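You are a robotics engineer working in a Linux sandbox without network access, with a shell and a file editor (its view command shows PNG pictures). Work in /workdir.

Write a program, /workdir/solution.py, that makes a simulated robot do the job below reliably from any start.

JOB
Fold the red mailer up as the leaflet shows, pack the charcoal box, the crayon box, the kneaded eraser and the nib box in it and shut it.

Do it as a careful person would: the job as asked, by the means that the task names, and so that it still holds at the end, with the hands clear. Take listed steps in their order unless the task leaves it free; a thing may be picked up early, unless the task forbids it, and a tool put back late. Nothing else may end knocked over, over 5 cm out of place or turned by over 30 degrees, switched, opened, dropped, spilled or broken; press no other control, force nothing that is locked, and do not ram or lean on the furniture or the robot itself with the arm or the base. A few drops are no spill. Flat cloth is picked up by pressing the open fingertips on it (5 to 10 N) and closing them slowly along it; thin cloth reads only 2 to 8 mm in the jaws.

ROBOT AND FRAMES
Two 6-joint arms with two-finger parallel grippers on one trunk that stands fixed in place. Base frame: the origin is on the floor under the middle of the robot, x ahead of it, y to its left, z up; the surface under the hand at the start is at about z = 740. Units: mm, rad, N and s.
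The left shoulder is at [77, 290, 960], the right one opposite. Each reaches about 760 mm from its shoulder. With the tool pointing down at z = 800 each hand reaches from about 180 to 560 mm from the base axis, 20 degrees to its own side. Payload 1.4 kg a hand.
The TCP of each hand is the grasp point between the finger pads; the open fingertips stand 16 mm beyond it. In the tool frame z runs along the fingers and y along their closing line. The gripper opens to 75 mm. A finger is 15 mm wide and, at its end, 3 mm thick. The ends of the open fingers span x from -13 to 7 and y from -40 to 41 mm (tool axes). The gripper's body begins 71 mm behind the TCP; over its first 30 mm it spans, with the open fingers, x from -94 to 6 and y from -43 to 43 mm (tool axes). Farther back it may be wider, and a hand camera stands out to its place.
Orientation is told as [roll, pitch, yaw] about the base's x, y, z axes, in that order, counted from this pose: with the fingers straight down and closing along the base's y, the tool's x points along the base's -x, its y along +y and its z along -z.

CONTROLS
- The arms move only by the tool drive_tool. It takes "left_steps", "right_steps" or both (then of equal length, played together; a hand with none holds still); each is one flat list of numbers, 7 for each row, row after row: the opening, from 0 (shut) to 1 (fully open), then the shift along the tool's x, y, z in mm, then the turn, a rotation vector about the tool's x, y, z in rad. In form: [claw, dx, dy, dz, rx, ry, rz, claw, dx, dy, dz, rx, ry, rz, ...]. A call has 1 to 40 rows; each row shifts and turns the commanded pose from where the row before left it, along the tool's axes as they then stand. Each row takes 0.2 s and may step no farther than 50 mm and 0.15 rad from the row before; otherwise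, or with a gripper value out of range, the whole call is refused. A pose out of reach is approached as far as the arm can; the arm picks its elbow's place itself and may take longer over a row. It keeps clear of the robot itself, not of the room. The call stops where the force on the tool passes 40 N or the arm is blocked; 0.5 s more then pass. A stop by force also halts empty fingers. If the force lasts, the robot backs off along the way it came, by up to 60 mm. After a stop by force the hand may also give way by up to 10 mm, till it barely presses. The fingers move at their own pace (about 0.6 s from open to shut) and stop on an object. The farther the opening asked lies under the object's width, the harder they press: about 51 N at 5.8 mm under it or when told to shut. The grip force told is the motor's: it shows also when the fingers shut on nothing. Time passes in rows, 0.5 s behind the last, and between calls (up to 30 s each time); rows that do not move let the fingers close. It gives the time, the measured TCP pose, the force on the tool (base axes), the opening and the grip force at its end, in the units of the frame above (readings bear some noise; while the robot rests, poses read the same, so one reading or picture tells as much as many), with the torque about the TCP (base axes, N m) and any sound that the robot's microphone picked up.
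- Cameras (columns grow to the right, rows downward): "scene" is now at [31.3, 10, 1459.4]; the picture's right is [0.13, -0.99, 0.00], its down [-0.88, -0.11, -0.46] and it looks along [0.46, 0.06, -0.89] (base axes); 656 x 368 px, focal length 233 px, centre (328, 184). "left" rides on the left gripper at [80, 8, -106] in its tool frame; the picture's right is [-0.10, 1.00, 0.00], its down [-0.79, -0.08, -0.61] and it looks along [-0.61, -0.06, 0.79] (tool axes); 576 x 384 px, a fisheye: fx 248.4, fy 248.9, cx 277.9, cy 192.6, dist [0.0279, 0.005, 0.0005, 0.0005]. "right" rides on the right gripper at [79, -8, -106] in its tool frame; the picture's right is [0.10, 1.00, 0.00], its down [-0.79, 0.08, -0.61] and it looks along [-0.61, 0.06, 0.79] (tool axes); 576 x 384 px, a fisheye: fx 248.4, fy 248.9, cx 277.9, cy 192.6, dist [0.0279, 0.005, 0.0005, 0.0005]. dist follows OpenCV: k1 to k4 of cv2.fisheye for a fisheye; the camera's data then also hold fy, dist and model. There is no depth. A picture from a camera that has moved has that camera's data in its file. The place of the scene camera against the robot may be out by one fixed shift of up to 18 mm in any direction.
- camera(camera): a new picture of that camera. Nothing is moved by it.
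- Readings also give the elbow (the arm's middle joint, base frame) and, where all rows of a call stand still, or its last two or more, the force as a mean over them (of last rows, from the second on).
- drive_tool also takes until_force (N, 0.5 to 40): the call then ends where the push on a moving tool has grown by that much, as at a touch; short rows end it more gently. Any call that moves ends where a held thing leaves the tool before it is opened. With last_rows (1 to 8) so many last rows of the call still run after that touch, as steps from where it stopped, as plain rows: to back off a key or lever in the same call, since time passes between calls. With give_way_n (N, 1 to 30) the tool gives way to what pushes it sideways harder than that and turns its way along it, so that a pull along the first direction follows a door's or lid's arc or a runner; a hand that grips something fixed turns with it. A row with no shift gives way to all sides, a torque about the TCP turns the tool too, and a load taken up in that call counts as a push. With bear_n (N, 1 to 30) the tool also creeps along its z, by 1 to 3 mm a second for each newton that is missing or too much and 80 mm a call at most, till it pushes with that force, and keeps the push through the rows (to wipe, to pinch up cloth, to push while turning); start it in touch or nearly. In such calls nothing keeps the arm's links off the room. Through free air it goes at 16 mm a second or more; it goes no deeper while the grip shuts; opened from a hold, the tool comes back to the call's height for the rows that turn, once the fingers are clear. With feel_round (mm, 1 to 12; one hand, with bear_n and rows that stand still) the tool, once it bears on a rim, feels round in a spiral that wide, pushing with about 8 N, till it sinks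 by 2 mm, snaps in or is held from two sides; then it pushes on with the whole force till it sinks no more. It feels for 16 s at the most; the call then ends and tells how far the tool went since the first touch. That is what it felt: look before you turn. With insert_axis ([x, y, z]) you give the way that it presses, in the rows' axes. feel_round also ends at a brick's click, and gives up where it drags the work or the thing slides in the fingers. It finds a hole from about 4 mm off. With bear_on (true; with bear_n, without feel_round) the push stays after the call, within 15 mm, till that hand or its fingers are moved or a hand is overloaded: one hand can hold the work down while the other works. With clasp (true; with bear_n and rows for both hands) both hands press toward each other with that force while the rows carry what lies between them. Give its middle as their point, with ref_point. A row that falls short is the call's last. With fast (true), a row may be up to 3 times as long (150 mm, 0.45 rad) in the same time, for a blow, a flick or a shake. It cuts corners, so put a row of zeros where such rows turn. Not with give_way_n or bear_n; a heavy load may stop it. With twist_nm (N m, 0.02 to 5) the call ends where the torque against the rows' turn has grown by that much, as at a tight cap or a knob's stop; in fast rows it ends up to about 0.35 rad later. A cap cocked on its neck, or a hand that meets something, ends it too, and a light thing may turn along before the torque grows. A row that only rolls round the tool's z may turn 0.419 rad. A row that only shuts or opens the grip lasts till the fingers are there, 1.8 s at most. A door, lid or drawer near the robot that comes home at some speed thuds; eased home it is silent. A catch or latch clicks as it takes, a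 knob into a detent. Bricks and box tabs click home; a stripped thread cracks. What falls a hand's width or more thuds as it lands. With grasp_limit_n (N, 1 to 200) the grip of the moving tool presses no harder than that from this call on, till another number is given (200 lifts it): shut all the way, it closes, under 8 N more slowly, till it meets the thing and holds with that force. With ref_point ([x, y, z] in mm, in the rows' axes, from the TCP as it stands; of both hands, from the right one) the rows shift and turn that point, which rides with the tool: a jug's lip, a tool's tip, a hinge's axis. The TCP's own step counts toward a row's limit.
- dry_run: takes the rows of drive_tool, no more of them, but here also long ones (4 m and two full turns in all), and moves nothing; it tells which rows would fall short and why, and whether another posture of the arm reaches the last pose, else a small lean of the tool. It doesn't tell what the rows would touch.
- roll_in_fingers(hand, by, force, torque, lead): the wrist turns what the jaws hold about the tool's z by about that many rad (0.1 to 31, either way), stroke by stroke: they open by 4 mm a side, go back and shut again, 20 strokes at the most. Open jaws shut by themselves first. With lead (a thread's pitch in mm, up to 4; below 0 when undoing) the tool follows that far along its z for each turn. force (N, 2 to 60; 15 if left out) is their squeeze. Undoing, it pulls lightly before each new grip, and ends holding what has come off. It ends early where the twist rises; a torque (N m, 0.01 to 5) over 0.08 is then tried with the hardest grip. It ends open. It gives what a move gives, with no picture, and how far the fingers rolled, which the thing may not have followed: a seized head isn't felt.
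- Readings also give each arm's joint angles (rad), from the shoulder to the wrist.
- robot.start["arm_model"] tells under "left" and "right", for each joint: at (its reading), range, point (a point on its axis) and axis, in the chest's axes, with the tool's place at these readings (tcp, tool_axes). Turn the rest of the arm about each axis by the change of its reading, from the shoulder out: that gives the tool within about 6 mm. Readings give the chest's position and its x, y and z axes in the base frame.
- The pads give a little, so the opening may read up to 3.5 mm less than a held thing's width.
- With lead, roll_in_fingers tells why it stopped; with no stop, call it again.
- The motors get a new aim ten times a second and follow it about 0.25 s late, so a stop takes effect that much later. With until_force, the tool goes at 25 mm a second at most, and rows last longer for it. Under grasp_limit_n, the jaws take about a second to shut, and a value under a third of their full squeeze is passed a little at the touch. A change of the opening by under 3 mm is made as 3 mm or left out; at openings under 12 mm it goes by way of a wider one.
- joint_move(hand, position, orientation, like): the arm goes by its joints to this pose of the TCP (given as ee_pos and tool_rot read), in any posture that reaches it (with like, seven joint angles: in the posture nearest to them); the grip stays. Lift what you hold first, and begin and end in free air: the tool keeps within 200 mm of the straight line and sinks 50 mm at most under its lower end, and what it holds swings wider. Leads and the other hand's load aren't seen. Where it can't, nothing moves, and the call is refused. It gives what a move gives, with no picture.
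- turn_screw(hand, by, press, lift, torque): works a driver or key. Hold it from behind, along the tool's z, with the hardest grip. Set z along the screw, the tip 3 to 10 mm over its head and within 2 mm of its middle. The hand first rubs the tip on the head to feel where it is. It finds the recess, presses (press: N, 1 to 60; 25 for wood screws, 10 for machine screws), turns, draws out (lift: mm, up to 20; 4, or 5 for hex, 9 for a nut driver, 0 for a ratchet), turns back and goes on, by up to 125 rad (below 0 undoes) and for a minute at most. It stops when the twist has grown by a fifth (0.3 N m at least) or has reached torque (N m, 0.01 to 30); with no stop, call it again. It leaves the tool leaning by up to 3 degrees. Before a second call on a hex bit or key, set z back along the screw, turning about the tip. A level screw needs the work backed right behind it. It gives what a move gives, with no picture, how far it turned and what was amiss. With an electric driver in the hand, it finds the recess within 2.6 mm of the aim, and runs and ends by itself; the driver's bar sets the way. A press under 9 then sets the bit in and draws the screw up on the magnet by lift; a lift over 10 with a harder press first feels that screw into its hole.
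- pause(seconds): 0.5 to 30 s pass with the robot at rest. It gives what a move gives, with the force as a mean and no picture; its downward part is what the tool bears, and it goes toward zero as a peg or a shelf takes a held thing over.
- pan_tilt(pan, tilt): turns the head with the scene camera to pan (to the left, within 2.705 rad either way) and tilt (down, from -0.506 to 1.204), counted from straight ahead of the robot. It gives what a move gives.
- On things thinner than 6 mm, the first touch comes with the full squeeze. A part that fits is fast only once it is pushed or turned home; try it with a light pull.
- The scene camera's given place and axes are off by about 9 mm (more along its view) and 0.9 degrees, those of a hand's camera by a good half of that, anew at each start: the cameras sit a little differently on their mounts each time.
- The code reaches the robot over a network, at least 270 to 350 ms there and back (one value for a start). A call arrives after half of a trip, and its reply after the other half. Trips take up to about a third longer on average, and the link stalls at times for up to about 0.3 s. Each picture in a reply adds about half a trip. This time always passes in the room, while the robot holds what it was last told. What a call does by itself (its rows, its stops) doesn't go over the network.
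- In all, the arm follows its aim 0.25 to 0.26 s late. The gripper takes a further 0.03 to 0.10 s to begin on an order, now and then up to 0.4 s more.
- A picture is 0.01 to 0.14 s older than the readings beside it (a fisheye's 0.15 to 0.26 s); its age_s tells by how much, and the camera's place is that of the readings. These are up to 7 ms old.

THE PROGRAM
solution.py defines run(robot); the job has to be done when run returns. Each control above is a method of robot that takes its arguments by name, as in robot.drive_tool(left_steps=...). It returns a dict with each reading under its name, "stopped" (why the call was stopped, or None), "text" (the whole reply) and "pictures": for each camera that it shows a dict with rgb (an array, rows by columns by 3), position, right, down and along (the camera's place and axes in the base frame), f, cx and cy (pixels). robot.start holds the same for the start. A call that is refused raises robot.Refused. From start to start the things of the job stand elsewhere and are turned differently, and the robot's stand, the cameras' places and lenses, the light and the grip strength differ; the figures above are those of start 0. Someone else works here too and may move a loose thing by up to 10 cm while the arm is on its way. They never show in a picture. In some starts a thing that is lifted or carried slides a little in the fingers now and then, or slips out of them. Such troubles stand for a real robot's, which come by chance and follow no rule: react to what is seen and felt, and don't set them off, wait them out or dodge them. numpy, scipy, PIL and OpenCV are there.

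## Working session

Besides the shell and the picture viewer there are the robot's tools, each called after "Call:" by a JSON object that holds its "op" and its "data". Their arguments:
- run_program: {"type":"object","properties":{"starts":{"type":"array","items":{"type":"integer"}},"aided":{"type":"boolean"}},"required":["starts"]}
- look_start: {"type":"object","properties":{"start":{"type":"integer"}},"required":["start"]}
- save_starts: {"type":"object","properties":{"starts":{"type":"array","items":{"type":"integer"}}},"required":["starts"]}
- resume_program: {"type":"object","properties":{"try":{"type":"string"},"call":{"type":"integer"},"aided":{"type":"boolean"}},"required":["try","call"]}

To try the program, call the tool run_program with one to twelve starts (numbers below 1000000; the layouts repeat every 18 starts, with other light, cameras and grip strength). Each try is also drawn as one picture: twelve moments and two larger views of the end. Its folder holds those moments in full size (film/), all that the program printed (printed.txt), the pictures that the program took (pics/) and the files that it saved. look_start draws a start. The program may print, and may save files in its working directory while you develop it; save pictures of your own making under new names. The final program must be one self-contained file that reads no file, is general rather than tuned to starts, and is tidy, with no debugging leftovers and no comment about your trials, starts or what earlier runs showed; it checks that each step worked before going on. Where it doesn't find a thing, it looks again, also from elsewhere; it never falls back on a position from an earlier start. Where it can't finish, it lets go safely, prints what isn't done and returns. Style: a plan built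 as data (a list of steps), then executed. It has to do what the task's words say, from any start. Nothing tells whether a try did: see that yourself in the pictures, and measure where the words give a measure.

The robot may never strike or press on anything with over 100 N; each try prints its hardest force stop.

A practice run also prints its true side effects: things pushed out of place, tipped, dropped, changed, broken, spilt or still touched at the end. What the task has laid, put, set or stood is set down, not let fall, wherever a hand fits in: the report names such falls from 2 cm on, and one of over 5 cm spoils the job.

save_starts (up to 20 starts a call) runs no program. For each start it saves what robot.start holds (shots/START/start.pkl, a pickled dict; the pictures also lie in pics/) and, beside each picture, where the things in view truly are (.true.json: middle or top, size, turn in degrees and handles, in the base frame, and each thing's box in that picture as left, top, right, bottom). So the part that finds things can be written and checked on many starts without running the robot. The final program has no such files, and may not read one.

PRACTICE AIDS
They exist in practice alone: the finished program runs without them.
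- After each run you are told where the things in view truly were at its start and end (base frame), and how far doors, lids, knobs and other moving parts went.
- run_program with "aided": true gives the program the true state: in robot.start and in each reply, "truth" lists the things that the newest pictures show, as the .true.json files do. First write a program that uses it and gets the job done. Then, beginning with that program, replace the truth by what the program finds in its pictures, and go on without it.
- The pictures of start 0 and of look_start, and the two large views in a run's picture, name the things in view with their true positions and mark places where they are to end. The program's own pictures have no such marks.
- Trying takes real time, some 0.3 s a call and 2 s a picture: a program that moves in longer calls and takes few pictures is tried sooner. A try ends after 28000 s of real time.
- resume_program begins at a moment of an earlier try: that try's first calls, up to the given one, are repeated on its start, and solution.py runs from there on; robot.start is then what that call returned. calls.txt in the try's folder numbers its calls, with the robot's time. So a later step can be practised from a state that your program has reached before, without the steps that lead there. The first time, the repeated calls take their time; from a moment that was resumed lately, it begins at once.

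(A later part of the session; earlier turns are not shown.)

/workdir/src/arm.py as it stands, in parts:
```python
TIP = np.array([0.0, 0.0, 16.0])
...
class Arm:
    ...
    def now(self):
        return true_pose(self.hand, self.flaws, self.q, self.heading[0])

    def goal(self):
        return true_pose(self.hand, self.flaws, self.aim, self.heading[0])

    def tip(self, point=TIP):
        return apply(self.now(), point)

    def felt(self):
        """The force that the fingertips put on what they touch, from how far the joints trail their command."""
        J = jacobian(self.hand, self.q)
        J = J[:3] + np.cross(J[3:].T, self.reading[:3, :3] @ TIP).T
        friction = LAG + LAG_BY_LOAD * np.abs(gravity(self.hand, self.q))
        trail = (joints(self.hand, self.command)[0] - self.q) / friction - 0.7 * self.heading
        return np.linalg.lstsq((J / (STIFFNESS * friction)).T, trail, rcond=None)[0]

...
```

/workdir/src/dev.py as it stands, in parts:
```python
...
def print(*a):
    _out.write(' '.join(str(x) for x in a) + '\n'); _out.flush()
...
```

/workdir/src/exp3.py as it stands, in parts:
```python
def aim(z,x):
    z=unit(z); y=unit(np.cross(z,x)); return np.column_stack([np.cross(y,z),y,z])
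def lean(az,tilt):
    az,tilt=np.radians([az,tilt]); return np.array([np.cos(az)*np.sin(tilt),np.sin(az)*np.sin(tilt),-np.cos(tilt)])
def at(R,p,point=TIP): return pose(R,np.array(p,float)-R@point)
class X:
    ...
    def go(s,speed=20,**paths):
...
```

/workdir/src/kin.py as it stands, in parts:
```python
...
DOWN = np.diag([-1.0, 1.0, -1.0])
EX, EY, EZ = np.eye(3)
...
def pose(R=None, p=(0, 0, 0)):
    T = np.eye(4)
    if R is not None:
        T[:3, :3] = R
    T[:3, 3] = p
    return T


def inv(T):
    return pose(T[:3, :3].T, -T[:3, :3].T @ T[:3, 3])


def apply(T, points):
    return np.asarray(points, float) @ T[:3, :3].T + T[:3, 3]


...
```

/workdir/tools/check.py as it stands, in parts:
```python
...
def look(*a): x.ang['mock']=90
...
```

```bash
cd /workdir && cat src/shape.py src/arm.py src/dev.py src/cal1.py src/exp3.py src/m1.py src/m2.py; cat tools/common.py tools/mont.py tools/mock.py tools/check.py
```

```text
def block(xs, ys, zs):
    return np.array([(x, y, z) for x in xs for y in ys for z in zs], float)


def rod(a, b, radius):
    u = unit(np.cross(b - a, [0.3, 0.5, 0.1]))
    v = np.cross(unit(b - a), u)
    return np.array([end + radius * (np.cos(t) * u + np.sin(t) * v)
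                     for end in (a, b) for t in np.arange(8) * np.pi / 4])


def hand_parts(hand, width):
    """The hand as the corners of convex parts, in tool axes."""
    cuts = [(16, -6, 7, 2.5), (0, -17, 7.5, 4), (-24, -38, 9, 10), (-36, -55, 9.5, 15), (-47, -94, 10, 20),
            (-64, -94, 10, 24)]
    parts = [np.vstack([block((x0, x1), (s * width / 2, s * (width / 2 + thick)), [z]) for z, x0, x1, thick in pair])
             for s in (-1, 1) for pair in zip(cuts, cuts[1:])]
    y = 8 * SIDE[hand]
    return parts + [block((-94, 10), (-43, 43), (-82, -55)), block((-94, -70), (-18, 18), (-112, -82)),
                    rod(np.array([-44, 0, -82]), np.array([-44, 0, -195]), 31),
                    block((-20, 72), (y - 8, y + 8), (-126, -114)), block((68, 100), (y - 15, y + 15), (-136, -104))]


def arm_parts(hand, T, width):
    """The hand, wrist and arm as convex parts in the base frame."""
    _, axes, at = chain(hand, joints(hand, T)[0])
    out = SIDE[hand] * axes[4]
    return [apply(T, part) for part in hand_parts(hand, width)] + [
        rod(at[4] + 25 * out, at[4] + 90 * out, 32), rod(at[3] - 36 * axes[3], at[3] + 36 * axes[3], 36),
        rod(at[3], at[4] + 60 * out, 30), rod(at[2], at[3], 45), rod(at[1], at[2], 45)]
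TIP = np.array([0.0, 0.0, 16.0])
STIFFNESS = np.array([80.0, 80.0, 80.0, 10.0, 10.0, 10.0]) * 1e3
LAG = np.array([4.0, 1.0, 12.5, 7.0, 7.0, 8.0]) * 1e-3
LAG_BY_LOAD = np.array([0.0, 1.55, 0.0, 6.0, 15.0, 0.0]) * 1e-3


class Trouble(Exception):
    """A step could not be done."""


def between(A, B, t, point=TIP):
    """The pose a share t of the way from A to B, with the given tool point going straight."""
    R = A[:3, :3] @ turn(t * rotvec(A[:3, :3].T @ B[:3, :3]))
    return pose(R, (1 - t) * apply(A, point) + t * apply(B, point) - R @ point)


class Arm:
    """Turns true tool poses into rows for the motors, allowing for the arm's flaws and its joints' friction."""

    def __init__(self, hand, reply):
        self.hand = hand
        self.flaws = FLAW_MEAN.copy()
        self.heading = np.zeros(6)
        self.opening = 75.0
        self.read(reply)
        self.rest()

    def read(self, reply):
        self.reading = read_pose(reply, self.hand)
        self.q = joints(self.hand, self.reading)[0]
        self.width = reply[self.hand + '_grip_width']
        self.force = np.array(reply[self.hand + '_force'])

    def rest(self):
        """Takes the place that was read as the one commanded."""
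        self.command, self.aim, self.push = self.reading, self.q, np.zeros(3)

    def now(self):
        return true_pose(self.hand, self.flaws, self.q, self.heading[0])

    def goal(self):
        return true_pose(self.hand, self.flaws, self.aim, self.heading[0])

    def tip(self, point=TIP):
        return apply(self.now(), point)

    def felt(self):
        """The force that the fingertips put on what they touch, from how far the joints trail their command."""
        J = jacobian(self.hand, self.q)
        J = J[:3] + np.cross(J[3:].T, self.reading[:3, :3] @ TIP).T
        friction = LAG + LAG_BY_LOAD * np.abs(gravity(self.hand, self.q))
        trail = (joints(self.hand, self.command)[0] - self.q) / friction - 0.7 * self.heading
        return np.linalg.lstsq((J / (STIFFNESS * friction)).T, trail, rcond=None)[0]

    def solve(self, T):
        """Motor angles that put the tool truly at T, and their room to the limits."""
        guess = T
        for _ in range(3):
            q, room = joints(self.hand, guess)
            guess = T @ inv(true_pose(self.hand, self.flaws, q, self.heading[0])) @ forward(self.hand, q)
        return joints(self.hand, guess)

    def row(self, T, opening, push):
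        q, room = self.solve(T)
        if room < -0.01:
            raise Trouble('the %s hand cannot reach %s' % (self.hand, T[:3, 3].round()))
        self.heading = np.clip(self.heading + (q - self.aim) / 0.003, -1, 1)
        self.aim, self.opening, self.push = q, opening, push
        lag = self.heading * (LAG + LAG_BY_LOAD * np.abs(gravity(self.hand, q)))
        torque = jacobian(self.hand, q).T @ np.r_[push, np.cross(T[:3, :3] @ TIP, push)]
        command = forward(self.hand, q + lag + torque / STIFFNESS)
        step = inv(self.command) @ command
        self.command = command
        return [opening / 75.0, *step[:3, 3], *rotvec(step[:3, :3])]
import pickle as _pk


class Logged:
    def __init__(self, robot):
        self.r = robot; self.start = robot.start; self.Refused = robot.Refused
        self.log = [('start', {}, self._slim(robot.start))]; self.notes = []

    def _slim(self, r):
        r = dict(r)
        r['pictures'] = {c: {k: v for k, v in p.items() if k != 'rgb'} for c, p in r.get('pictures', {}).items()}
        return r

    def __getattr__(self, name):
        def f(**kw):
            try:
                r = getattr(self.r, name)(**kw)
            except self.Refused as e:
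                self.log.append((name, kw, {'refused': str(e), 'pictures': {}}))
                raise
            self.log.append((name, kw, self._slim(r)))
            return r
        return f

    def note(self, *a):
        self.notes.append((len(self.log) - 1,) + a)

    def dump(self):
        _pk.dump((self.log, self.notes), open('log.pkl', 'wb'))


_out = open('out.txt', 'w')


def print(*a):
    _out.write(' '.join(str(x) for x in a) + '\n'); _out.flush()
np.set_printoptions(suppress=True, linewidth=200)
CAL={'left': [-0.004930060462681419, -0.0035797415251784944, 0.006979102113357675, 0.004831112396186954, 0.031208825142408327, -0.0015891990457041283, 0.0, 0.000608382245471073, -0.00030356682087840156, 0.0066871516131775995, 0.00653288724009971, 1.2666756495031255e-09, -0.002272179648882553, -2.4728025372513666e-09, 4.8452523575558465e-09, 0.0015483476292887796, 0.0009019250576568672, 0.004058292203345071, 0.00039651329505307136, -0.010192845639948394, -0.00019203337827807085, 4.593628604100017, -1.031756341034966, 1.9414771346854993, -0.008141232279695695, 0.0015563371028508668, 0.0005553577199704661, 3.8622627092649395, -1.705009451957715, -2.9341177061369126, -0.191312370332944, 0.1999177446274311, 0.13085168963304675], 'right': [0.01120628578973197, -0.005019049366236943, -0.00022362705484115246, -0.06570320407575733, -0.009641156433947641, -0.017742329655626235, 0.0, 0.0004697770327672265, 0.0006672385916922641, 0.003465330928276123, 0.00655434022509353, 4.2676996502738745e-10, -0.002625229143050819, -3.463213050509564e-09, -1.5081615635100978e-10, 0.0011263985350280345, 0.0017680283087004023, 0.003235563080188821, -0.0051338035218320395, -0.002525302465084546, 6.551468815764369e-05, -4.705050862556817, 0.9154189485381145, 1.6933473952393965, -0.0033393580110701927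, -0.0041617246249007435, -0.0019344335250619051, -1.3200771492954517, -5.139133289329341, 6.403467488710512, -0.017087515392284883, 0.2502681126853874, 0.0589290257999242]}
PLACE=[381.95210043753855, 8.170550785655081, -1.5065392779646731]
def aim(z,x):
    z=unit(z); y=unit(np.cross(z,x)); return np.column_stack([np.cross(y,z),y,z])
def lean(az,tilt):
    az,tilt=np.radians([az,tilt]); return np.array([np.cos(az)*np.sin(tilt),np.sin(az)*np.sin(tilt),-np.cos(tilt)])
def at(R,p,point=TIP): return pose(R,np.array(p,float)-R@point)
class X:
    def __init__(s,robot):
        s.r=robot; s.arms={h:Arm(h,robot.start) for h in HANDS}
        for h in HANDS: s.arms[h].flaws=np.array(CAL[h])
        s.off=on_table(*PLACE)@inv(on_table(377,3,np.radians(-87))); s.box=on_table(*PLACE); s.ang={}
    def go(s,speed=20,**paths):
        tr={}
        for h,path in paths.items():
            a=s.arms[h];A=a.goal();g=a.opening;tr[h]=[];f=a.push
            for T in path:
                if np.isscalar(T): g=T; tr[h]+=[(A,g,f)]; continue
                T,F=T if isinstance(T,tuple) else (T,(0,0,0)); F=s.box[:3,:3]@F
                n=int(max(np.linalg.norm(apply(T,TIP)-apply(A,TIP))/speed,np.linalg.norm(rotvec(A[:3,:3].T@T[:3,:3]))/0.09,np.linalg.norm((F-f)*[1,1,.4])/1.0))+1
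                tr[h]+=[(between(A,T,(i+1)/n),g,f+(F-f)*(i+1)/n) for i in range(n)];A=T;f=F
        n=max(map(len,tr.values()))
        for i in range(0,n,40):
            r=s.r.drive_tool(**{h+'_steps':[float(x) for k in range(i,min(n,i+40)) for x in s.arms[h].row(*t[min(k,len(t)-1)])] for h,t in tr.items()})
            for a in s.arms.values(): a.read(r)
            ex=[l for l in r['text'].split('\n') if not l.startswith(('left_','right_','left joints','right joints','chest','head','time'))]
            if r['stopped'] or ex: print('STOP',r['stopped'],ex)
            if r['stopped'] or 'out of reach' in r['text']:
                for h in tr: s.arms[h].rest()
                return
    def rep(s,h,tag=''):
        a=s.arms[h];B=inv(s.box)
        print(tag,h,'tip',apply(B,a.tip()).round(1),'goal',apply(B@a.goal(),TIP).round(1),'F',(B[:3,:3]@a.felt()).round(1),a.width)
    def look(s,*cams):
        for c in cams:
            r=s.r.camera(camera=c)
            for t in r['truth']:
                if t['name']=='red mailer':
                    s.true=s.off@on_table(*t['centre'][:2],np.radians(t['yaw'])); s.m=t
                elif 'now' in t: s.ang[t['name'][11:]]=t['now']
        print('  look',len(s.r.log)-1,place_of(inv(s.box)@s.true).round(2),s.m['tilt'],{k:v for k,v in s.ang.items() if abs(v)>0.5})
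def run(robot):
    robot=Logged(robot)
    try: main(X(robot))
    finally: robot.dump()
def hold(x,p,f=15):
    B=x.box;RL=aim(lean(0,25),[-1,0,0]);a=x.arms['left'];U=a.goal();U[2,3]=max(U[2,3],780)
    x.go(left=[U,75,B@at(RL,[*p,40]),B@at(RL,[*p,12])])
    x.go(4,left=[B@at(RL,[*p,5]),(B@at(RL,[*p,5]),(0,0,-f))]); x.rep('left')
def lift(x,hinge,u,L,xdir,tilt,f,tops,side=0):
    B=x.box=x.true if hasattr(x,'true') else x.box; u=np.array(u,float); hinge=np.array([*hinge,1.4])
    R=aim(-u*np.sin(np.radians(tilt))-EZ*np.cos(np.radians(tilt))-side*np.array(xdir),xdir)
    pt=TIP+6*np.sign(side)*EX+EY*37.5*np.sign(R[:,1]@u);a=x.arms['right']
    def rep(t=''): print('   ',t,'pad',apply(inv(B),a.tip(pt)).round(1),(B[:3,:3].T@a.felt()).round(1))
    def arc(an,r,f=0,d=1.4):
        an=np.radians(an); v=u*np.cos(an)+EZ*np.sin(an); n=EZ*np.cos(an)-u*np.sin(an)
        return (B@at(R,hinge+r*v-d*n,pt),-f*v)
    x.go(right=[75,arc(0,L+5,0,-70),arc(0,L+5,0,-8)]);x.go(3,right=[(arc(0,L+5)[0],(0,0,-1.5))]);rep()
    x.go(3,right=[(arc(0,L)[0],-u*f-EZ)]);rep()
    for an in (5,10,20):
        x.go(2,right=[arc(an,L,f)]); rep(an)
    x.look('right')
    x.go(2,right=[arc(35,L,f*.6)]); rep(35); x.look('right')
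    if max(x.ang.values())<10: 
        U=a.now();U[2,3]=830;x.go(right=[U]);return
    x.go(2,right=[arc(35,L-15)]); rep(35); x.look('right')
    x.go(2,right=[arc(10,L-15)]); rep(10); x.look('right')
    for top in tops:
        x.go(5,right=[arc(an,L-15) for an in range(20,top+1,10)]); rep(top); x.look('right')
        x.go(5,right=[arc(an,L-15) for an in range(top,9,-10)]); rep(); x.look('right')
    x.go(right=[arc(0,L+25,0,-8),arc(0,L+25,0,-80)])
def main(x):
    x.go(right=[pose(DOWN,[330,-250,900])])
    hold(x,(-75,160))
    lift(x,(86.9,165),(1,0,0),43.1,[0,-1,0],15,3,(60,90,120),.4)
    x.ang={}
    x.go(right=[pose(DOWN,[330,-220,850])]);hold(x,(-75,60))
    lift(x,(70,-51.6),(0,-1,0),52.1,[1,0,0],15,4,(60,90,120),.3)
    x.r.pause(seconds=20); x.look('right','scene')
def main(x):
    x.go(right=[pose(DOWN,[300,-300,900])],left=[pose(DOWN,[330,250,900])])
    h='right';a=x.arms[h];spot=np.array([470,-250,740.])
    for w,rx,ry in [(0,0,r) for r in (-40,-30,-20,-12,-6,0,6,12,20,28)]+[(0,r,0) for r in (-60,-45,-30,-15,-7,7,15,30,45,60)]+[(75,r,0) for r in (0,7,15,30,45,60,66)]+[(75,r,0) for r in (-7,-15,-30,-45,-60,-66)]:
        best=None
        for yaw in np.arange(-3.1,3.1,.1):
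            R=turn(yaw*EZ)@DOWN@turn(np.radians(rx)*EX)@turn(np.radians(ry)*EY)
            pts=block((-6,7),(-w/2-2.5,w/2+2.5),[16]);low=pts[(pts@R[2]).argmin()]
            T=at(R,spot,low);room=min(a.solve(T)[1],a.solve(at(R,spot+50*EZ,low))[1],.4)-.02*abs(yaw)-.3*max(0,300-apply(T,[-44,0,-166])[0])/100
            if best is None or room>best[0]: best=(room,R,low)
        _,R,low=best
        x.go(**{h:[w,at(R,spot+45*EZ,low),at(R,spot+8*EZ,low)]});x.go(3,**{h:[(at(R,spot-2*EZ,low),(0,0,-2))]})
        T=a.now();f1=a.felt()
        x.go(3,**{h:[(a.now(),(0,0,-10))]});T2=a.now()
        print(w,rx,ry,'d',(-T[2,:3]).round(3),'h %.2f'%(T[2,3]-740),'model %.2f'%(apply(T,low)[2]-740),'F %.1f'%f1[2],'more %.2f'%(apply(T2,low)[2]-740),'F %.1f'%a.felt()[2])
        x.go(**{h:[at(R,spot+45*EZ,low)]})
import sys,glob,pickle,json,os
import numpy as np,cv2
np.set_printoptions(precision=2,suppress=True,linewidth=200)
sys.path.insert(0,'/workdir/tools')
from mont import mont,rd
def use(g,*names):
    for n in names: exec(compile(open(f'/workdir/src/{n}.py').read(),f'/workdir/src/{n}.py','exec'),g)
def load(n):
    d=rd(n); log,notes=pickle.load(open(d+'/log.pkl','rb'))
    return d,log,notes
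def shots(n):
    """(call index, camera, picture, last reading, reply)"""
    d,log,notes=load(n); out=[]; last=None
    fs=sorted(glob.glob(d+'/pics/*.png'),key=lambda f:int(os.path.basename(f).split('_')[0]))
    calls=[(i,c) for i,(name,kw,r) in enumerate(log) if i>0 for c in r['pictures']]
    off=int(os.path.basename(fs[-1]).split('_')[0])-calls[-1][0] if calls else 0
    for i,(name,kw,r) in enumerate(log):
        if 'left_ee_pos' in r: last=r
        for c,p in r['pictures'].items():
            p=dict(p); 
            if i==0: f=f'{d}/pics/000_{c}.png'
            else: f=fs[len(fs)-len(calls)+calls.index((i,c))]
            if not os.path.exists(f): continue
            p['rgb']=cv2.imread(f)[:,:,::-1].copy(); p['file']=os.path.basename(f)
            out.append((i,c,p,last,r))
    return out
import sys,cv2,glob,numpy as np,os
# mont.py run cols scale idx...
def rd(n): return glob.glob(f'/workdir/runs/{int(n):03d}_*')[0]
def mont(ims,cols,out='/workdir/pics/t.png',sc=1.0):
    H=max(i.shape[0] for i in ims);W=max(i.shape[1] for i in ims)
    ims=[cv2.copyMakeBorder(i,0,H-i.shape[0],0,W-i.shape[1],cv2.BORDER_CONSTANT) for i in ims]
    while len(ims)%cols: ims.append(np.zeros_like(ims[0]))
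    m=np.vstack([np.hstack(ims[i:i+cols]) for i in range(0,len(ims),cols)])
    cv2.imwrite(out,cv2.resize(m,None,fx=sc,fy=sc,interpolation=cv2.INTER_CUBIC if sc>1 else cv2.INTER_AREA))
if __name__=='__main__':
    d=rd(sys.argv[1]);cols=int(sys.argv[2]);sc=float(sys.argv[3])
    fs=sorted(glob.glob(d+'/pics/*.png'),key=lambda f:int(os.path.basename(f).split('_')[0]))
    fs=[f for f in fs if not os.path.basename(f).startswith('000')]
    if len(sys.argv)>4:
        a=sys.argv[4]
        if len(sys.argv)>5: fs=[f for f in fs if any(c in os.path.basename(f) for c in sys.argv[5].split(','))]
        fs=eval('fs['+a+']') if ':' in a else [f for f in fs if int(os.path.basename(f).split('_')[0]) in eval('['+a+']')]
    ims=[]
    for f in fs:
        im=cv2.imread(f)
        if 'scene' not in f: im=im[::-1,::-1].copy()
        else: im=cv2.resize(im[110:258,217:439],(576,384),interpolation=cv2.INTER_CUBIC)
        cv2.putText(im,os.path.basename(f)[:-4],(4,18),0,0.6,(0,255,255),2);ims.append(im)
    mont(ims,cols,sc=sc); print(len(fs))
from common import *
from scipy.spatial import ConvexHull
from scipy.optimize import nnls
NAMES=['f-0','f-1','f-2','f-3','f-4','f+0','f+1','f+2','f+3','f+4','body','block','cyl','stick','cam','m5','m4','l4','fore','upper']
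def cdist(A,B,cut=40):
    g=np.maximum(np.maximum(A.min(0)-B.max(0),B.min(0)-A.max(0)),0)
    if np.linalg.norm(g)>cut: return np.linalg.norm(g)
    c=A.mean(0);M=np.zeros((5,len(A)+len(B)));M[:3]=np.vstack([A-c,c-B]).T;M[3,:len(A)]=1e4;M[4,len(A):]=1e4
    return nnls(M,np.array([0,0,0,1e4,1e4]),maxiter=2000)[1]
def closest(PA,PB,cut=40):
    best=(cut,-1,-1)
    la=np.array([p.min(0) for p in PA]);ha=np.array([p.max(0) for p in PA]);lb=np.array([p.min(0) for p in PB]);hb=np.array([p.max(0) for p in PB])
    g=np.linalg.norm(np.maximum(np.maximum(la[:,None]-hb[None],lb[None]-ha[:,None]),0),axis=2)
    for k in np.argsort(g.ravel()):
        i,j=divmod(k,len(PB))
        if g[i,j]>=best[0]: break
        d=cdist(PA[i],PB[j],1e9)
        if d<best[0]: best=(d,i,j)
    return best
STAND=np.array([(x,y,z) for x in(-150,150) for y in(-450,450) for z in(850,895)],float)
class Mock:
    Refused=RuntimeError
    def __init__(s,g,start):
        s.g=g;s.start=pickle.load(open(f'/workdir/shots/{start}/start.pkl','rb'));s.x=None;s.n=0;s.log=[0]
import sys;sys.path.insert(0,'/workdir/tools')
from mock import *
import builtins
os.chdir('/tmp');g={};exec(compile(open('/workdir/solution.py').read(),'/workdir/solution.py','exec'),g);g['print']=lambda *a:None
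m=Mock(g,1);x=g['X'](m);rows={h:[] for h in x.arms}
orig=g['Arm'].row
def row(a,T,o,f):
    rows[a.hand].append((T,o,a.solve(T)[1]));return orig(a,T,o,f)
g['Arm'].row=row
def drive(**kw):
    n=max(map(len,rows.values()));best=(99,-1,-1);st=(99,-1,-1);low=(999,-1);room=9
    for k in list(range(0,n,3))+[n-1]:
        P={}
        for h,a in x.arms.items():
            T,o,r=rows[h][k] if rows[h] else (a.goal(),a.opening,9);P[h]=g['arm_parts'](h,T,o);room=min(room,r)
            if rows[h]:
                st=min(st,closest(P[h][:-1],[STAND],99));low=min([low]+[(p[:,2].min()-740,i) for i,p in enumerate(P[h]) if i not in(0,5,1,6)])
        best=min(best,closest(P['left'],P['right'],99))
    m.n+=1
    if best[0]<25 or st[0]<25 or low[0]<8 or room<.05: print(m.n,[h for h in rows if rows[h]],'arms %.0f %s %s'%(best[0],NAMES[best[1]],NAMES[best[2]]),'stand %.0f %s'%(st[0],NAMES[st[1]]),'low %.0f %s'%(low[0],NAMES[low[1]]),'room %.2f'%room)
    r={'text':'left_','stopped':None}
    for h,a in x.arms.items():
        T=g['forward'](h,a.aim);rows[h].clear()
        r.update({h+'_ee_pos':T[:3,3],h+'_tool_rot':g['Rot'].from_matrix(T[:3,:3]@g['DOWN']).as_euler('xyz'),h+'_grip_width':a.opening,h+'_force':[0,0,0]})
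    return r
m.drive_tool=drive;m.pause=lambda **k:None;m.note=lambda *a:None
def look(*a): x.ang['mock']=90
x.look=look
g['main'](x);print('ok',m.n)
```

View /workdir/start0/pics/000_scene.png

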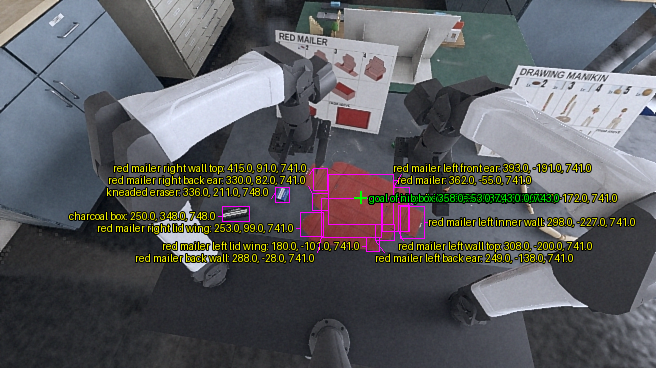

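```bash
cd /workdir && ls pics runs/009_start1 runs/009_start1/film runs/009_start1/pics; cat runs/009_start1/out.txt; cat shots/1/pics/000_scene.true.json | head -c 5000
```

```text
pics:
m0.png
m1.png
t.png

runs/009_start1:
calls.txt
film
film.png
log.pkl
out.txt
pics
printed.txt
solution.py

runs/009_start1/film:
00_0s.png
01_8s.png
02_15s.png
03_21s.png
04_27s.png
05_35s.png
06_43s.png
07_49s.png
08_56s.png
09_77s.png
10_78s.png
11_78s.png

runs/009_start1/pics:
000_left.json
000_left.png
000_right.json
000_right.png
000_scene.json
000_scene.png
013_right.json
013_right.png
015_right.json
015_right.png
030_right.json
030_right.png
032_right.json
032_right.png
037_right.json
037_right.png
038_scene.json
038_scene.png
 left tip [-78.3 157.2   1.9] goal [-75. 160.   5.] F [  0.3  -0.  -14.8] 74.7
     pad [137.1 160.1   0.9] [-0.7  0.8 -2.6]
     pad [128.6 161.8   1.2] [-3.2  0.7 -2.2]
    5 pad [128.7 162.5   1.7] [-2.8  0.3 -0. ]
    10 pad [128.3 162.3   5.7] [-2.6 -0.1  0.2]
    20 pad [128.2 162.5   9.4] [-2.3 -0.6  1. ]
  look 10 [ 0.  0. -0.] 0 {'right lid wing': 7.6}
    35 pad [114.6 164.   25.6] [-0.1 -0.2  0.4]
  look 12 [ 0.  0. -0.] 0 {}
 left tip [-78.8  56.8   2.2] goal [-75.  60.   5.] F [  0.2  -0.1 -14.6] 74.7
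     pad [  75.7 -112.8    1. ] [-0.9  1.2 -4.7]
     pad [  71.2 -102.8    1.4] [-0.7  4.7 -3. ]
    5 pad [  71.2 -101.9    3.4] [-0.1  3.1  2.2]
    10 pad [ 63.2 -84.3  14. ] [0.2 1.  1.8]
    20 pad [ 61.5 -77.8  24. ] [ 0.7 -0.5  1.8]
  look 23 [1.05 0.95 0.02] 0 {'front wall': 1.0}
    35 pad [ 67.7 -83.2  32.5] [-0.1 -0.2  0.4]
  look 25 [1.05 0.95 0.02] 0 {'front wall': 1.0}
  look 29 [ 1.05  0.95 -0.  ] 0 {'front wall': 1.0}
{"time_s": 0.0, "things": [{"name": "red mailer", "centre": [377.0, 3.0, 741.0], "size": [196.0, 103.0, 3.0], "yaw": -87.0, "tilt": 0, "foot_top_z": [740.0, 743.0], "box": [302, 184, 373, 218]}, {"name": "charcoal box", "centre": [542.0, 316.0, 748.0], "size": [82.0, 32.0, 16.0], "yaw": -117.0, "tilt": 0, "foot_top_z": [740.0, 756.0]}, {"name": "red mailer inside", "top": [381.0, 3.0, 743.0], "size": [152.0, 76.0], "yaw": -87.0}, {"name": "crayon box", "centre": [357.0, -305.0, 748.0], "size": [70.0, 30.0, 16.0], "yaw": -44.0, "tilt": 0, "foot_top_z": [740.0, 756.0], "box": [436, 200, 461, 221]}, {"name": "kneaded eraser", "centre": [378.0, 283.0, 748.0], "size": [42.0, 32.0, 16.0], "yaw": 107.0, "tilt": 0, "foot_top_z": [740.0, 756.0], "box": [232, 189, 248, 205]}, {"name": "nib box", "centre": [585.0, -254.0, 748.0], "size": [52.0, 26.0, 16.0], "yaw": 97.0, "tilt": 0, "foot_top_z": [740.0, 756.0]}, {"name": "red mailer right front ear", "centre": [306.0, -118.0, 741.0], "handles": [[311.0, -135.0, 741.0]], "moves": "turns", "axis": [-1.0, -0.05, 0.0], "pivot": [303.0, -95.0, 741.0], "now": -0.0, "shut_open": [90.0, 0.0], "box": [372, 217, 391, 235]}, {"name": "red mailer left front ear", "centre": [295.0, 117.0, 741.0], "handles": [[298.0, 134.0, 741.0]], "moves": "turns", "axis": [1.0, 0.05, 0.0], "pivot": [294.0, 94.0, 741.0], "now": -0.0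, "shut_open": [90.0, 0.0], "box": [285, 219, 303, 236]}, {"name": "red mailer left wall top", "centre": [370.0, 158.0, 741.0], "moves": "turns", "axis": [1.0, 0.05, 0.0], "pivot": [370.0, 154.0, 741.0], "now": -0.0, "shut_open": [90.0, 0.0], "box": [281, 186, 285, 218]}, {"name": "red mailer left inner wall", "centre": [368.0, 187.0, 741.0], "handles": [[367.0, 205.0, 741.0]], "moves": "turns", "axis": [1.0, 0.05, 0.0], "pivot": [369.0, 161.0, 741.0], "now": 0.0, "shut_open": [90.0, 0.0], "box": [262, 186, 283, 218]}, {"name": "red mailer left outer wall", "centre": [371.0, 128.0, 741.0], "moves": "turns", "axis": [1.0, 0.05, 0.0], "pivot": [372.0, 101.0, 741.0], "now": -0.0, "shut_open": [90.0, 0.0], "box": [283, 185, 303, 219]}, {"name": "red mailer right outer wall", "centre": [383.0, -122.0, 741.0], "moves": "turns", "axis": [-1.0, -0.05, 0.0], "pivot": [382.0, -95.0, 741.0], "now": -0.0, "shut_open": [90.0, 0.0], "box": [370, 183, 393, 217]}, {"name": "red mailer right wall top", "centre": [384.0, -152.0, 741.0], "moves": "turns", "axis": [-1.0, -0.05, 0.0], "pivot": [384.0, -148.0, 741.0], "now": -0.0, "shut_open": [90.0, 0.0], "box": [388, 184, 395, 215]}, {"name": "red mailer right inner wall", "centre": [386.0, -180.0, 741.0], "handles": [[386.0, -199.0, 741.0]], "moves": "turns", "axis": [-1.0, -0.05, 0.0], "pivot": [384.0, -155.0, 741.0], "now": 0.0, "shut_open": [90.0, 0.0], "box": [390, 184, 413, 215]}, {"name": "red mailer front wall", "centre": [299.0, -1.0, 741.0], "moves": "turns", "axis": [-0.05, 1.0, 0.0], "pivot": [325.0, 1.0, 741.0], "now": 0.0, "shut_open": [90.0, 0.0], "box": [302, 217, 374, 237]}, {"name": "red mailer left back ear", "centre": [448.0, 124.0, 741.0], "handles": [[443.0, 141.0, 741.0]], "moves": "turns", "axis": [1.0, 0.05, 0.0], "pivot":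 [451.0, 102.0, 741.0], "now": 0.0, "shut_open": [90.0, 0.0], "box": [288, 171, 305, 185]}]}
```

View /workdir/runs/009_start1/film/03_21s.png

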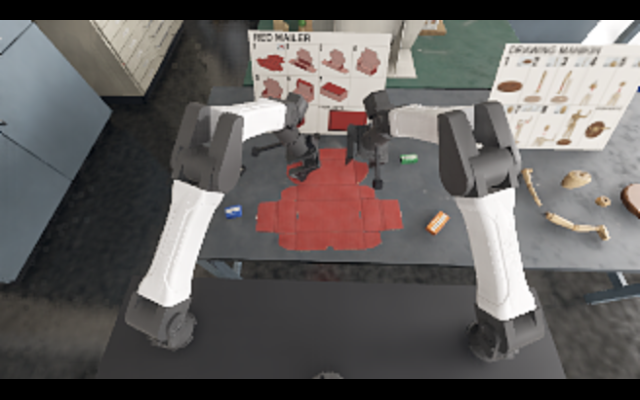

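```bash
cd /workdir && ls runs/002_start1/pics | head -40; python tools/mont.py 2 3 0.8 ":"
```

```text
000_left.json
000_left.png
000_right.json
000_right.png
000_scene.json
000_scene.png
002_left.json
002_left.png
003_scene.json
003_scene.png
005_left.json
005_left.png
010_left.json
010_left.png
012_left.json
012_left.png
013_scene.json
013_scene.png
6
```

View /workdir/pics/t.png

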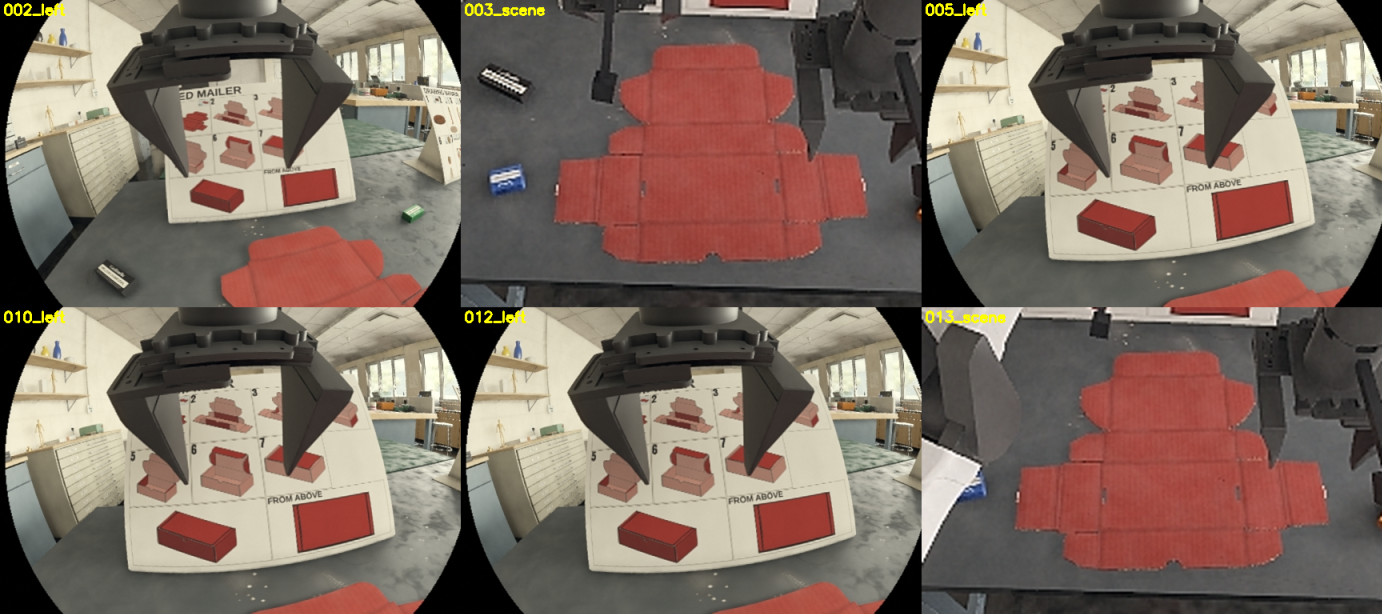

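```bash
cd /workdir && cat > src/m1.py <<'EOF'
def hold(x,p,f=15):
    B=x.box;RL=aim(lean(0,25),[-1,0,0]);a=x.arms['left'];U=a.goal();U[2,3]=max(U[2,3],800)
    x.go(left=[U,75,B@at(RL,[*p,60]),B@at(RL,[*p,12])])
    x.go(4,left=[B@at(RL,[*p,5]),(B@at(RL,[*p,5]),(0,0,-f))]); x.rep('left'); x.H=B@at(RL,[*p,5]); x.hf=f
def lift(x,name,hinge,u,L,xdir,tilt,f,tops,side=0,first=45):
    B=x.box=x.true if hasattr(x,'true') else x.box; u=np.array(u,float); hinge=np.array([*hinge,1.4])
    R=aim(-u*np.sin(np.radians(tilt))-EZ*np.cos(np.radians(tilt))-side*np.array(xdir),xdir)
    pt=TIP+6*np.sign(side)*EX+EY*37.5*np.sign(R[:,1]@u);a=x.arms['right']
    print(name)
    def rep(t=''): print('   ',t,'pad',apply(inv(B),a.tip(pt)).round(1),(B[:3,:3].T@a.felt()).round(1))
    def arc(an,r,f=0,d=1.4):
        an=np.radians(an); v=u*np.cos(an)+EZ*np.sin(an); n=EZ*np.cos(an)-u*np.sin(an)
        return (B@at(R,hinge+r*v-d*n,pt),-f*v)
    x.go(right=[75,arc(0,L+5,0,-70),arc(0,L+5,0,-8)]);x.go(3,right=[(arc(0,L+5)[0],(0,0,-1.5))]);rep()
    x.go(3,right=[(arc(0,L)[0],-u*f-2*EZ)],left=[(x.H,u*f*.7-x.hf*EZ)]);rep()
    x.go(4,right=[arc(an,L,f) for an in range(5,first+1,5)]); rep(first)
    x.look('right')
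    if x.ang.get(name,0)<10: 
        U=a.now();U[2,3]=830;x.go(right=[U],left=[(x.H,-x.hf*EZ)]);return
    x.r.pause(seconds=5); rep('wait'); x.look('right')
    x.go(4,right=[arc(first,L),arc(first,L+15)],left=[(x.H,-x.hf*EZ)]); rep('off'); x.look('right')
    if x.ang.get(name,0)>7:
      x.go(5,right=[arc(0,L+15,0,-2),arc(0,L-12,0,-2)]); rep('under'); x.look('right')
      for top in tops:
        x.go(5,right=[arc(an,L-12) for an in range(10,top+1,10)]); rep(top); x.look('right')
        x.go(5,right=[arc(an,L-12) for an in range(top,9,-10)]); rep(); x.look('right')
    x.go(right=[arc(0,L+25,0,-8),arc(0,L+25,0,-80)])
def main(x):
    x.go(right=[pose(DOWN,[330,-250,900])])
    hold(x,(-60,160),22)
    lift(x,'right lid wing',(86.9,165),(1,0,0),43.1,[0,-1,0],10,9,(60,90,120,140),.4)
    x.go(right=[pose(DOWN,[330,-220,850])]);hold(x,(-60,20),22)
    lift(x,'front wall',(65,-51.6),(0,-1,0),52.1,[1,0,0],10,9,(60,90,120,140),.3)
    x.r.pause(seconds=20); x.look('right','scene')
EOF
./build.sh kin.py cam.py model.py calib.py shape.py arm.py dev.py cal1.py exp3.py m1.py && sed -i "s/def look(\*a): x.ang\['mock'\]=90/class D(dict):\n    def get(s,k,d=0): return 90\nx.ang=D()\ndef look(*a): pass/" tools/check.py && python tools/check.py
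```

```text
10 ['right'] arms 24 body f+4 stand 99 upper low 39 f-2 room 0.15
11 ['right'] arms 24 body f+4 stand 99 upper low 39 f-2 room 0.15
12 ['right'] arms 9 body f+4 stand 99 upper low 39 f-2 room 0.12
13 ['right'] arms 9 body f+4 stand 99 upper low 39 f-2 room 0.12
14 ['right'] arms 0 body f+3 stand 99 upper low 39 f-2 room 0.09
15 ['right'] arms 0 body f+3 stand 99 upper low 39 f-2 room 0.09
16 ['right'] arms 0 body f+3 stand 99 upper low 39 f-2 room 0.08
17 ['right'] arms 0 body f+3 stand 99 upper low 39 f-2 room 0.08
22 ['right'] arms 0 f-4 f-3 stand 81 f+4 low 45 f+2 room 0.63
23 ['right'] arms 0 f-4 f-3 stand 81 f+4 low 35 f+2 room 0.83
24 ['left', 'right'] arms 0 f-4 f-3 stand 82 f+4 low 35 f+2 room 0.79
25 ['right'] arms 0 f-4 f-3 stand 87 f+4 low 37 f+2 room 0.85
26 ['left', 'right'] arms 7 body f-3 stand 90 f+4 low 37 f-2 room 0.79
27 ['right'] arms 0 f-4 f-3 stand 71 f+4 low 39 f+2 room 0.80
28 ['right'] arms 0 f-4 f-3 stand 99 f+4 low 42 f+2 room 0.90
29 ['right'] arms 0 f-4 f-3 stand 99 f+4 low 42 f+2 room 0.90
30 ['right'] arms 0 f-4 f-3 stand 99 f+4 low 42 f+2 room 0.87
31 ['right'] arms 0 f-4 f-3 stand 99 f+4 low 42 f+2 room 0.87
32 ['right'] arms 0 f-4 f-3 stand 99 f+4 low 42 f+2 room 0.79
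33 ['right'] arms 0 f-4 f-3 stand 99 f+4 low 42 f+2 room 0.79
34 ['right'] arms 0 f-4 f-3 stand 99 f+4 low 42 f+2 room 0.75
35 ['right'] arms 0 f-4 f-3 stand 99 f+4 low 42 f+2 room 0.75
36 ['right'] arms 0 f-4 f-3 stand 61 f+4 low 43 f+2 room 0.81
ok 36
```

```bash
cd /workdir && sed -i 's/hold(x,(-60,160),22)/hold(x,(-78,160),22)/; s/hold(x,(-60,20),22)/hold(x,(-78,70),22)/; s/(65,-51.6)/(75,-51.6)/; s/(60,90,120,140)/(60,90,120)/g' src/m1.py && ./build.sh kin.py cam.py model.py calib.py shape.py arm.py dev.py cal1.py exp3.py m1.py && python tools/check.py
```

```text
14 ['right'] arms 11 body f+4 stand 99 upper low 39 f-2 room 0.09
15 ['right'] arms 11 body f+4 stand 99 upper low 39 f-2 room 0.09
ok 32
```

Call:
{"op": "run_program", "data": {"starts": [1], "aided": true}}

```text
start 1: the program ran to its end; ended at 86 s after 25 calls; force stops 0; side effects: kit box is still touched; kit box lid is still touched; picture: runs/010_start1/film.png
truly, at the start (base frame, mm): red mailer middle [377.0, 3.0, 741.0], turned -87.0 degrees; charcoal box middle [542.0, 316.0, 748.0], turned -117.0 degrees; red mailer inside top [381.0, 3.0, 743.0], turned -87.0 degrees; crayon box middle [357.0, -305.0, 748.0], turned -44.0 degrees; kneaded eraser middle [378.0, 283.0, 748.0], turned 107.0 degrees; nib box middle [585.0, -254.0, 748.0], turned 97.0 degrees; red mailer right front ear middle [306.0, -118.0, 741.0], turned to -0.0 degrees (shut 90.0, open 0.0); red mailer left front ear middle [295.0, 117.0, 741.0], turned to -0.0 degrees (shut 90.0, open 0.0); red mailer left wall top middle [370.0, 158.0, 741.0], turned to -0.0 degrees (shut 90.0, open 0.0); red mailer left inner wall middle [368.0, 187.0, 741.0], turned to 0.0 degrees (shut 90.0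, open 0.0); red mailer left outer wall middle [371.0, 128.0, 741.0], turned to -0.0 degrees (shut 90.0, open 0.0); red mailer right outer wall middle [383.0, -122.0, 741.0], turned to -0.0 degrees (shut 90.0, open 0.0); red mailer right wall top middle [384.0, -152.0, 741.0], turned to -0.0 degrees (shut 90.0, open 0.0); red mailer right inner wall middle [386.0, -180.0, 741.0], turned to 0.0 degrees (shut 90.0, open 0.0); red mailer front wall middle [299.0, -1.0, 741.0], turned to 0.0 degrees (shut 90.0, open 0.0); red mailer left back ear middle [448.0, 124.0, 741.0], turned to 0.0 degrees (shut 90.0, open 0.0)
truly, at the end (base frame, mm): red mailer middle [380.0, 0.0, 742.0], turned -84.0 degrees; charcoal box middle [542.0, 316.0, 748.0], turned -117.0 degrees; red mailer inside top [384.0, 0.0, 743.0], turned -84.0 degrees; crayon box middle [357.0, -305.0, 748.0], turned -44.0 degrees; kneaded eraser middle [378.0, 283.0, 748.0], turned 107.0 degrees; nib box middle [585.0, -254.0, 748.0], turned 97.0 degrees; red mailer left back ear middle [443.0, 125.0, 742.0], turned to 1.5 degrees (shut 90.0, open 0.0); red mailer left outer wall middle [366.0, 124.0, 742.0], turned to 0.9 degrees (shut 90.0, open 0.0); red mailer left lid wing middle [523.0, 122.0, 742.0], turned to 1.4 degrees (shut 90.0, open 0.0); red mailer back wall middle [458.0, 8.0, 741.0], turned to -0.0 degrees (shut 90.0, open 0.0); red mailer left wall top middle [363.0, 154.0, 742.0], turned to 0.0 degrees (shut 90.0, open 0.0); red mailer right outer wall middle [394.0, -124.0, 742.0], turned to 0.1 degrees (shut 90.0, open 0.0); red mailer right front ear middle [317.0, -125.0, 742.0], turned to -0.0 degrees (shut 90.0, open 0.0); red mailer front wall middle [303.0, -9.0, 742.0], turned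 to -0.0 degrees (shut 90.0, open 0.0); red mailer lid middle [534.0, 17.0, 741.0], turned to 0.1 degrees (shut 90.0, open 0.0); red mailer left inner wall middle [360.0, 183.0, 743.0], turned to 0.0 degrees (shut 90.0, open 0.0)
truly, parts that move: red mailer right front ear turns from 90 (shut) to 0 (open) degrees: -0 at the start, -0 to -0 on the way, -0 at the end; red mailer left front ear turns from 90 (shut) to 0 (open) degrees: -0 at the start, -0 to 0.4 on the way, 0.4 at the end; red mailer left wall top turns from 90 (shut) to 0 (open) degrees: -0 at the start, -0 to -0 on the way, 0 at the end; red mailer left inner wall turns from 90 (shut) to 0 (open) degrees: 0 at the start, 0 to 0 on the way, 0 at the end; red mailer left outer wall turns from 90 (shut) to 0 (open) degrees: -0 at the start, -0 to 0.9 on the way, 0.9 at the end; red mailer right outer wall turns from 90 (shut) to 0 (open) degrees: -0 at the start, -0 to 0.1 on the way, 0.1 at the end; red mailer right wall top turns from 90 (shut) to 0 (open) degrees: -0 at the start, -0.1 to -0 on the way, -0.1 at the end; red mailer right inner wall turns from 90 (shut) to 0 (open) degrees: 0 at the start, 0 to 0 on the way, 0 at the end
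```

```bash
cd /workdir && cat $(ls -d runs/* | tail -1)/out.txt
```

```text
 left tip [-82.2 155.3  -0.3] goal [-78. 160.   5.] F [  0.1  -0.2 -21. ] 74.7
right lid wing
     pad [136.2 160.6   0.6] [-0.5  0.9 -3.4]
     pad [126.1 160.7   0.7] [-8.9  1.1 -4.3]
    45 pad [125.4 160.4  15. ] [-6.2 -1.5 -1.2]
  look 8 [-1.    0.05 -0.  ] 1 {'left lid wing': 0.6, 'right lid wing': 15.2, 'left back ear': 0.6}
    wait pad [125.4 160.4  15. ] [-6.2 -1.5 -1.2]
  look 10 [-1.    0.05 -0.02] 0 {'left lid wing': 0.6, 'right lid wing': 15.7, 'left back ear': 0.6}
    off pad [129.4 162.5  39.8] [ 0.2 -0.2  1.1]
  look 12 [-1.05 -0.95 -0.02] 0 {'left lid wing': 0.6, 'right lid wing': 2.5, 'left back ear': 0.6, 'left outer wall': 0.6}
 left tip [-83.7  63.6  -0.6] goal [-78.  70.   5.] F [ -0.2  -0.4 -20.2] 74.7
front wall
     pad [  79.4 -113.8    0.7] [-0.7  0.9 -4.7]
     pad [  75.5 -101.6    1.1] [-0.3  8.9 -3.5]
    45 pad [ 69.5 -54.   39.5] [ 0.4 -0.4  0.7]
  look 21 [4.14 3.86 0.07] 0 {'left lid wing': 1.4, 'right lid wing': 2.5, 'left back ear': 1.5, 'left outer wall': 0.9}
  look 25 [4.14 3.86 0.07] 0 {'left lid wing': 1.4, 'right lid wing': 2.5, 'left back ear': 1.5, 'left outer wall': 0.9}
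```

```bash
cd /workdir && python tools/mont.py 10 2 1.2 ":4"; cat runs/010_start1/calls.txt | cut -c1-100
```

```text
4
1 2.3 s drive_tool
2 7.8 s drive_tool
3 10.9 s drive_tool
4 15.7 s drive_tool
5 17.4 s drive_tool
6 20.3 s drive_tool
7 22.9 s drive_tool
8 23.3 s camera
9 29.3 s pause
10 29.6 s camera
11 32.9 s drive_tool
12 33.3 s camera
13 35.7 s drive_tool
14 39.2 s drive_tool
15 43.7 s drive_tool
16 46.7 s drive_tool
17 52.4 s drive_tool
18 54.0 s drive_tool
19 56.9 s drive_tool
20 61.4 s drive_tool
21 61.8 s camera
22 64.2 s drive_tool
23 85.1 s pause
24 85.4 s camera
25 85.9 s camera
```

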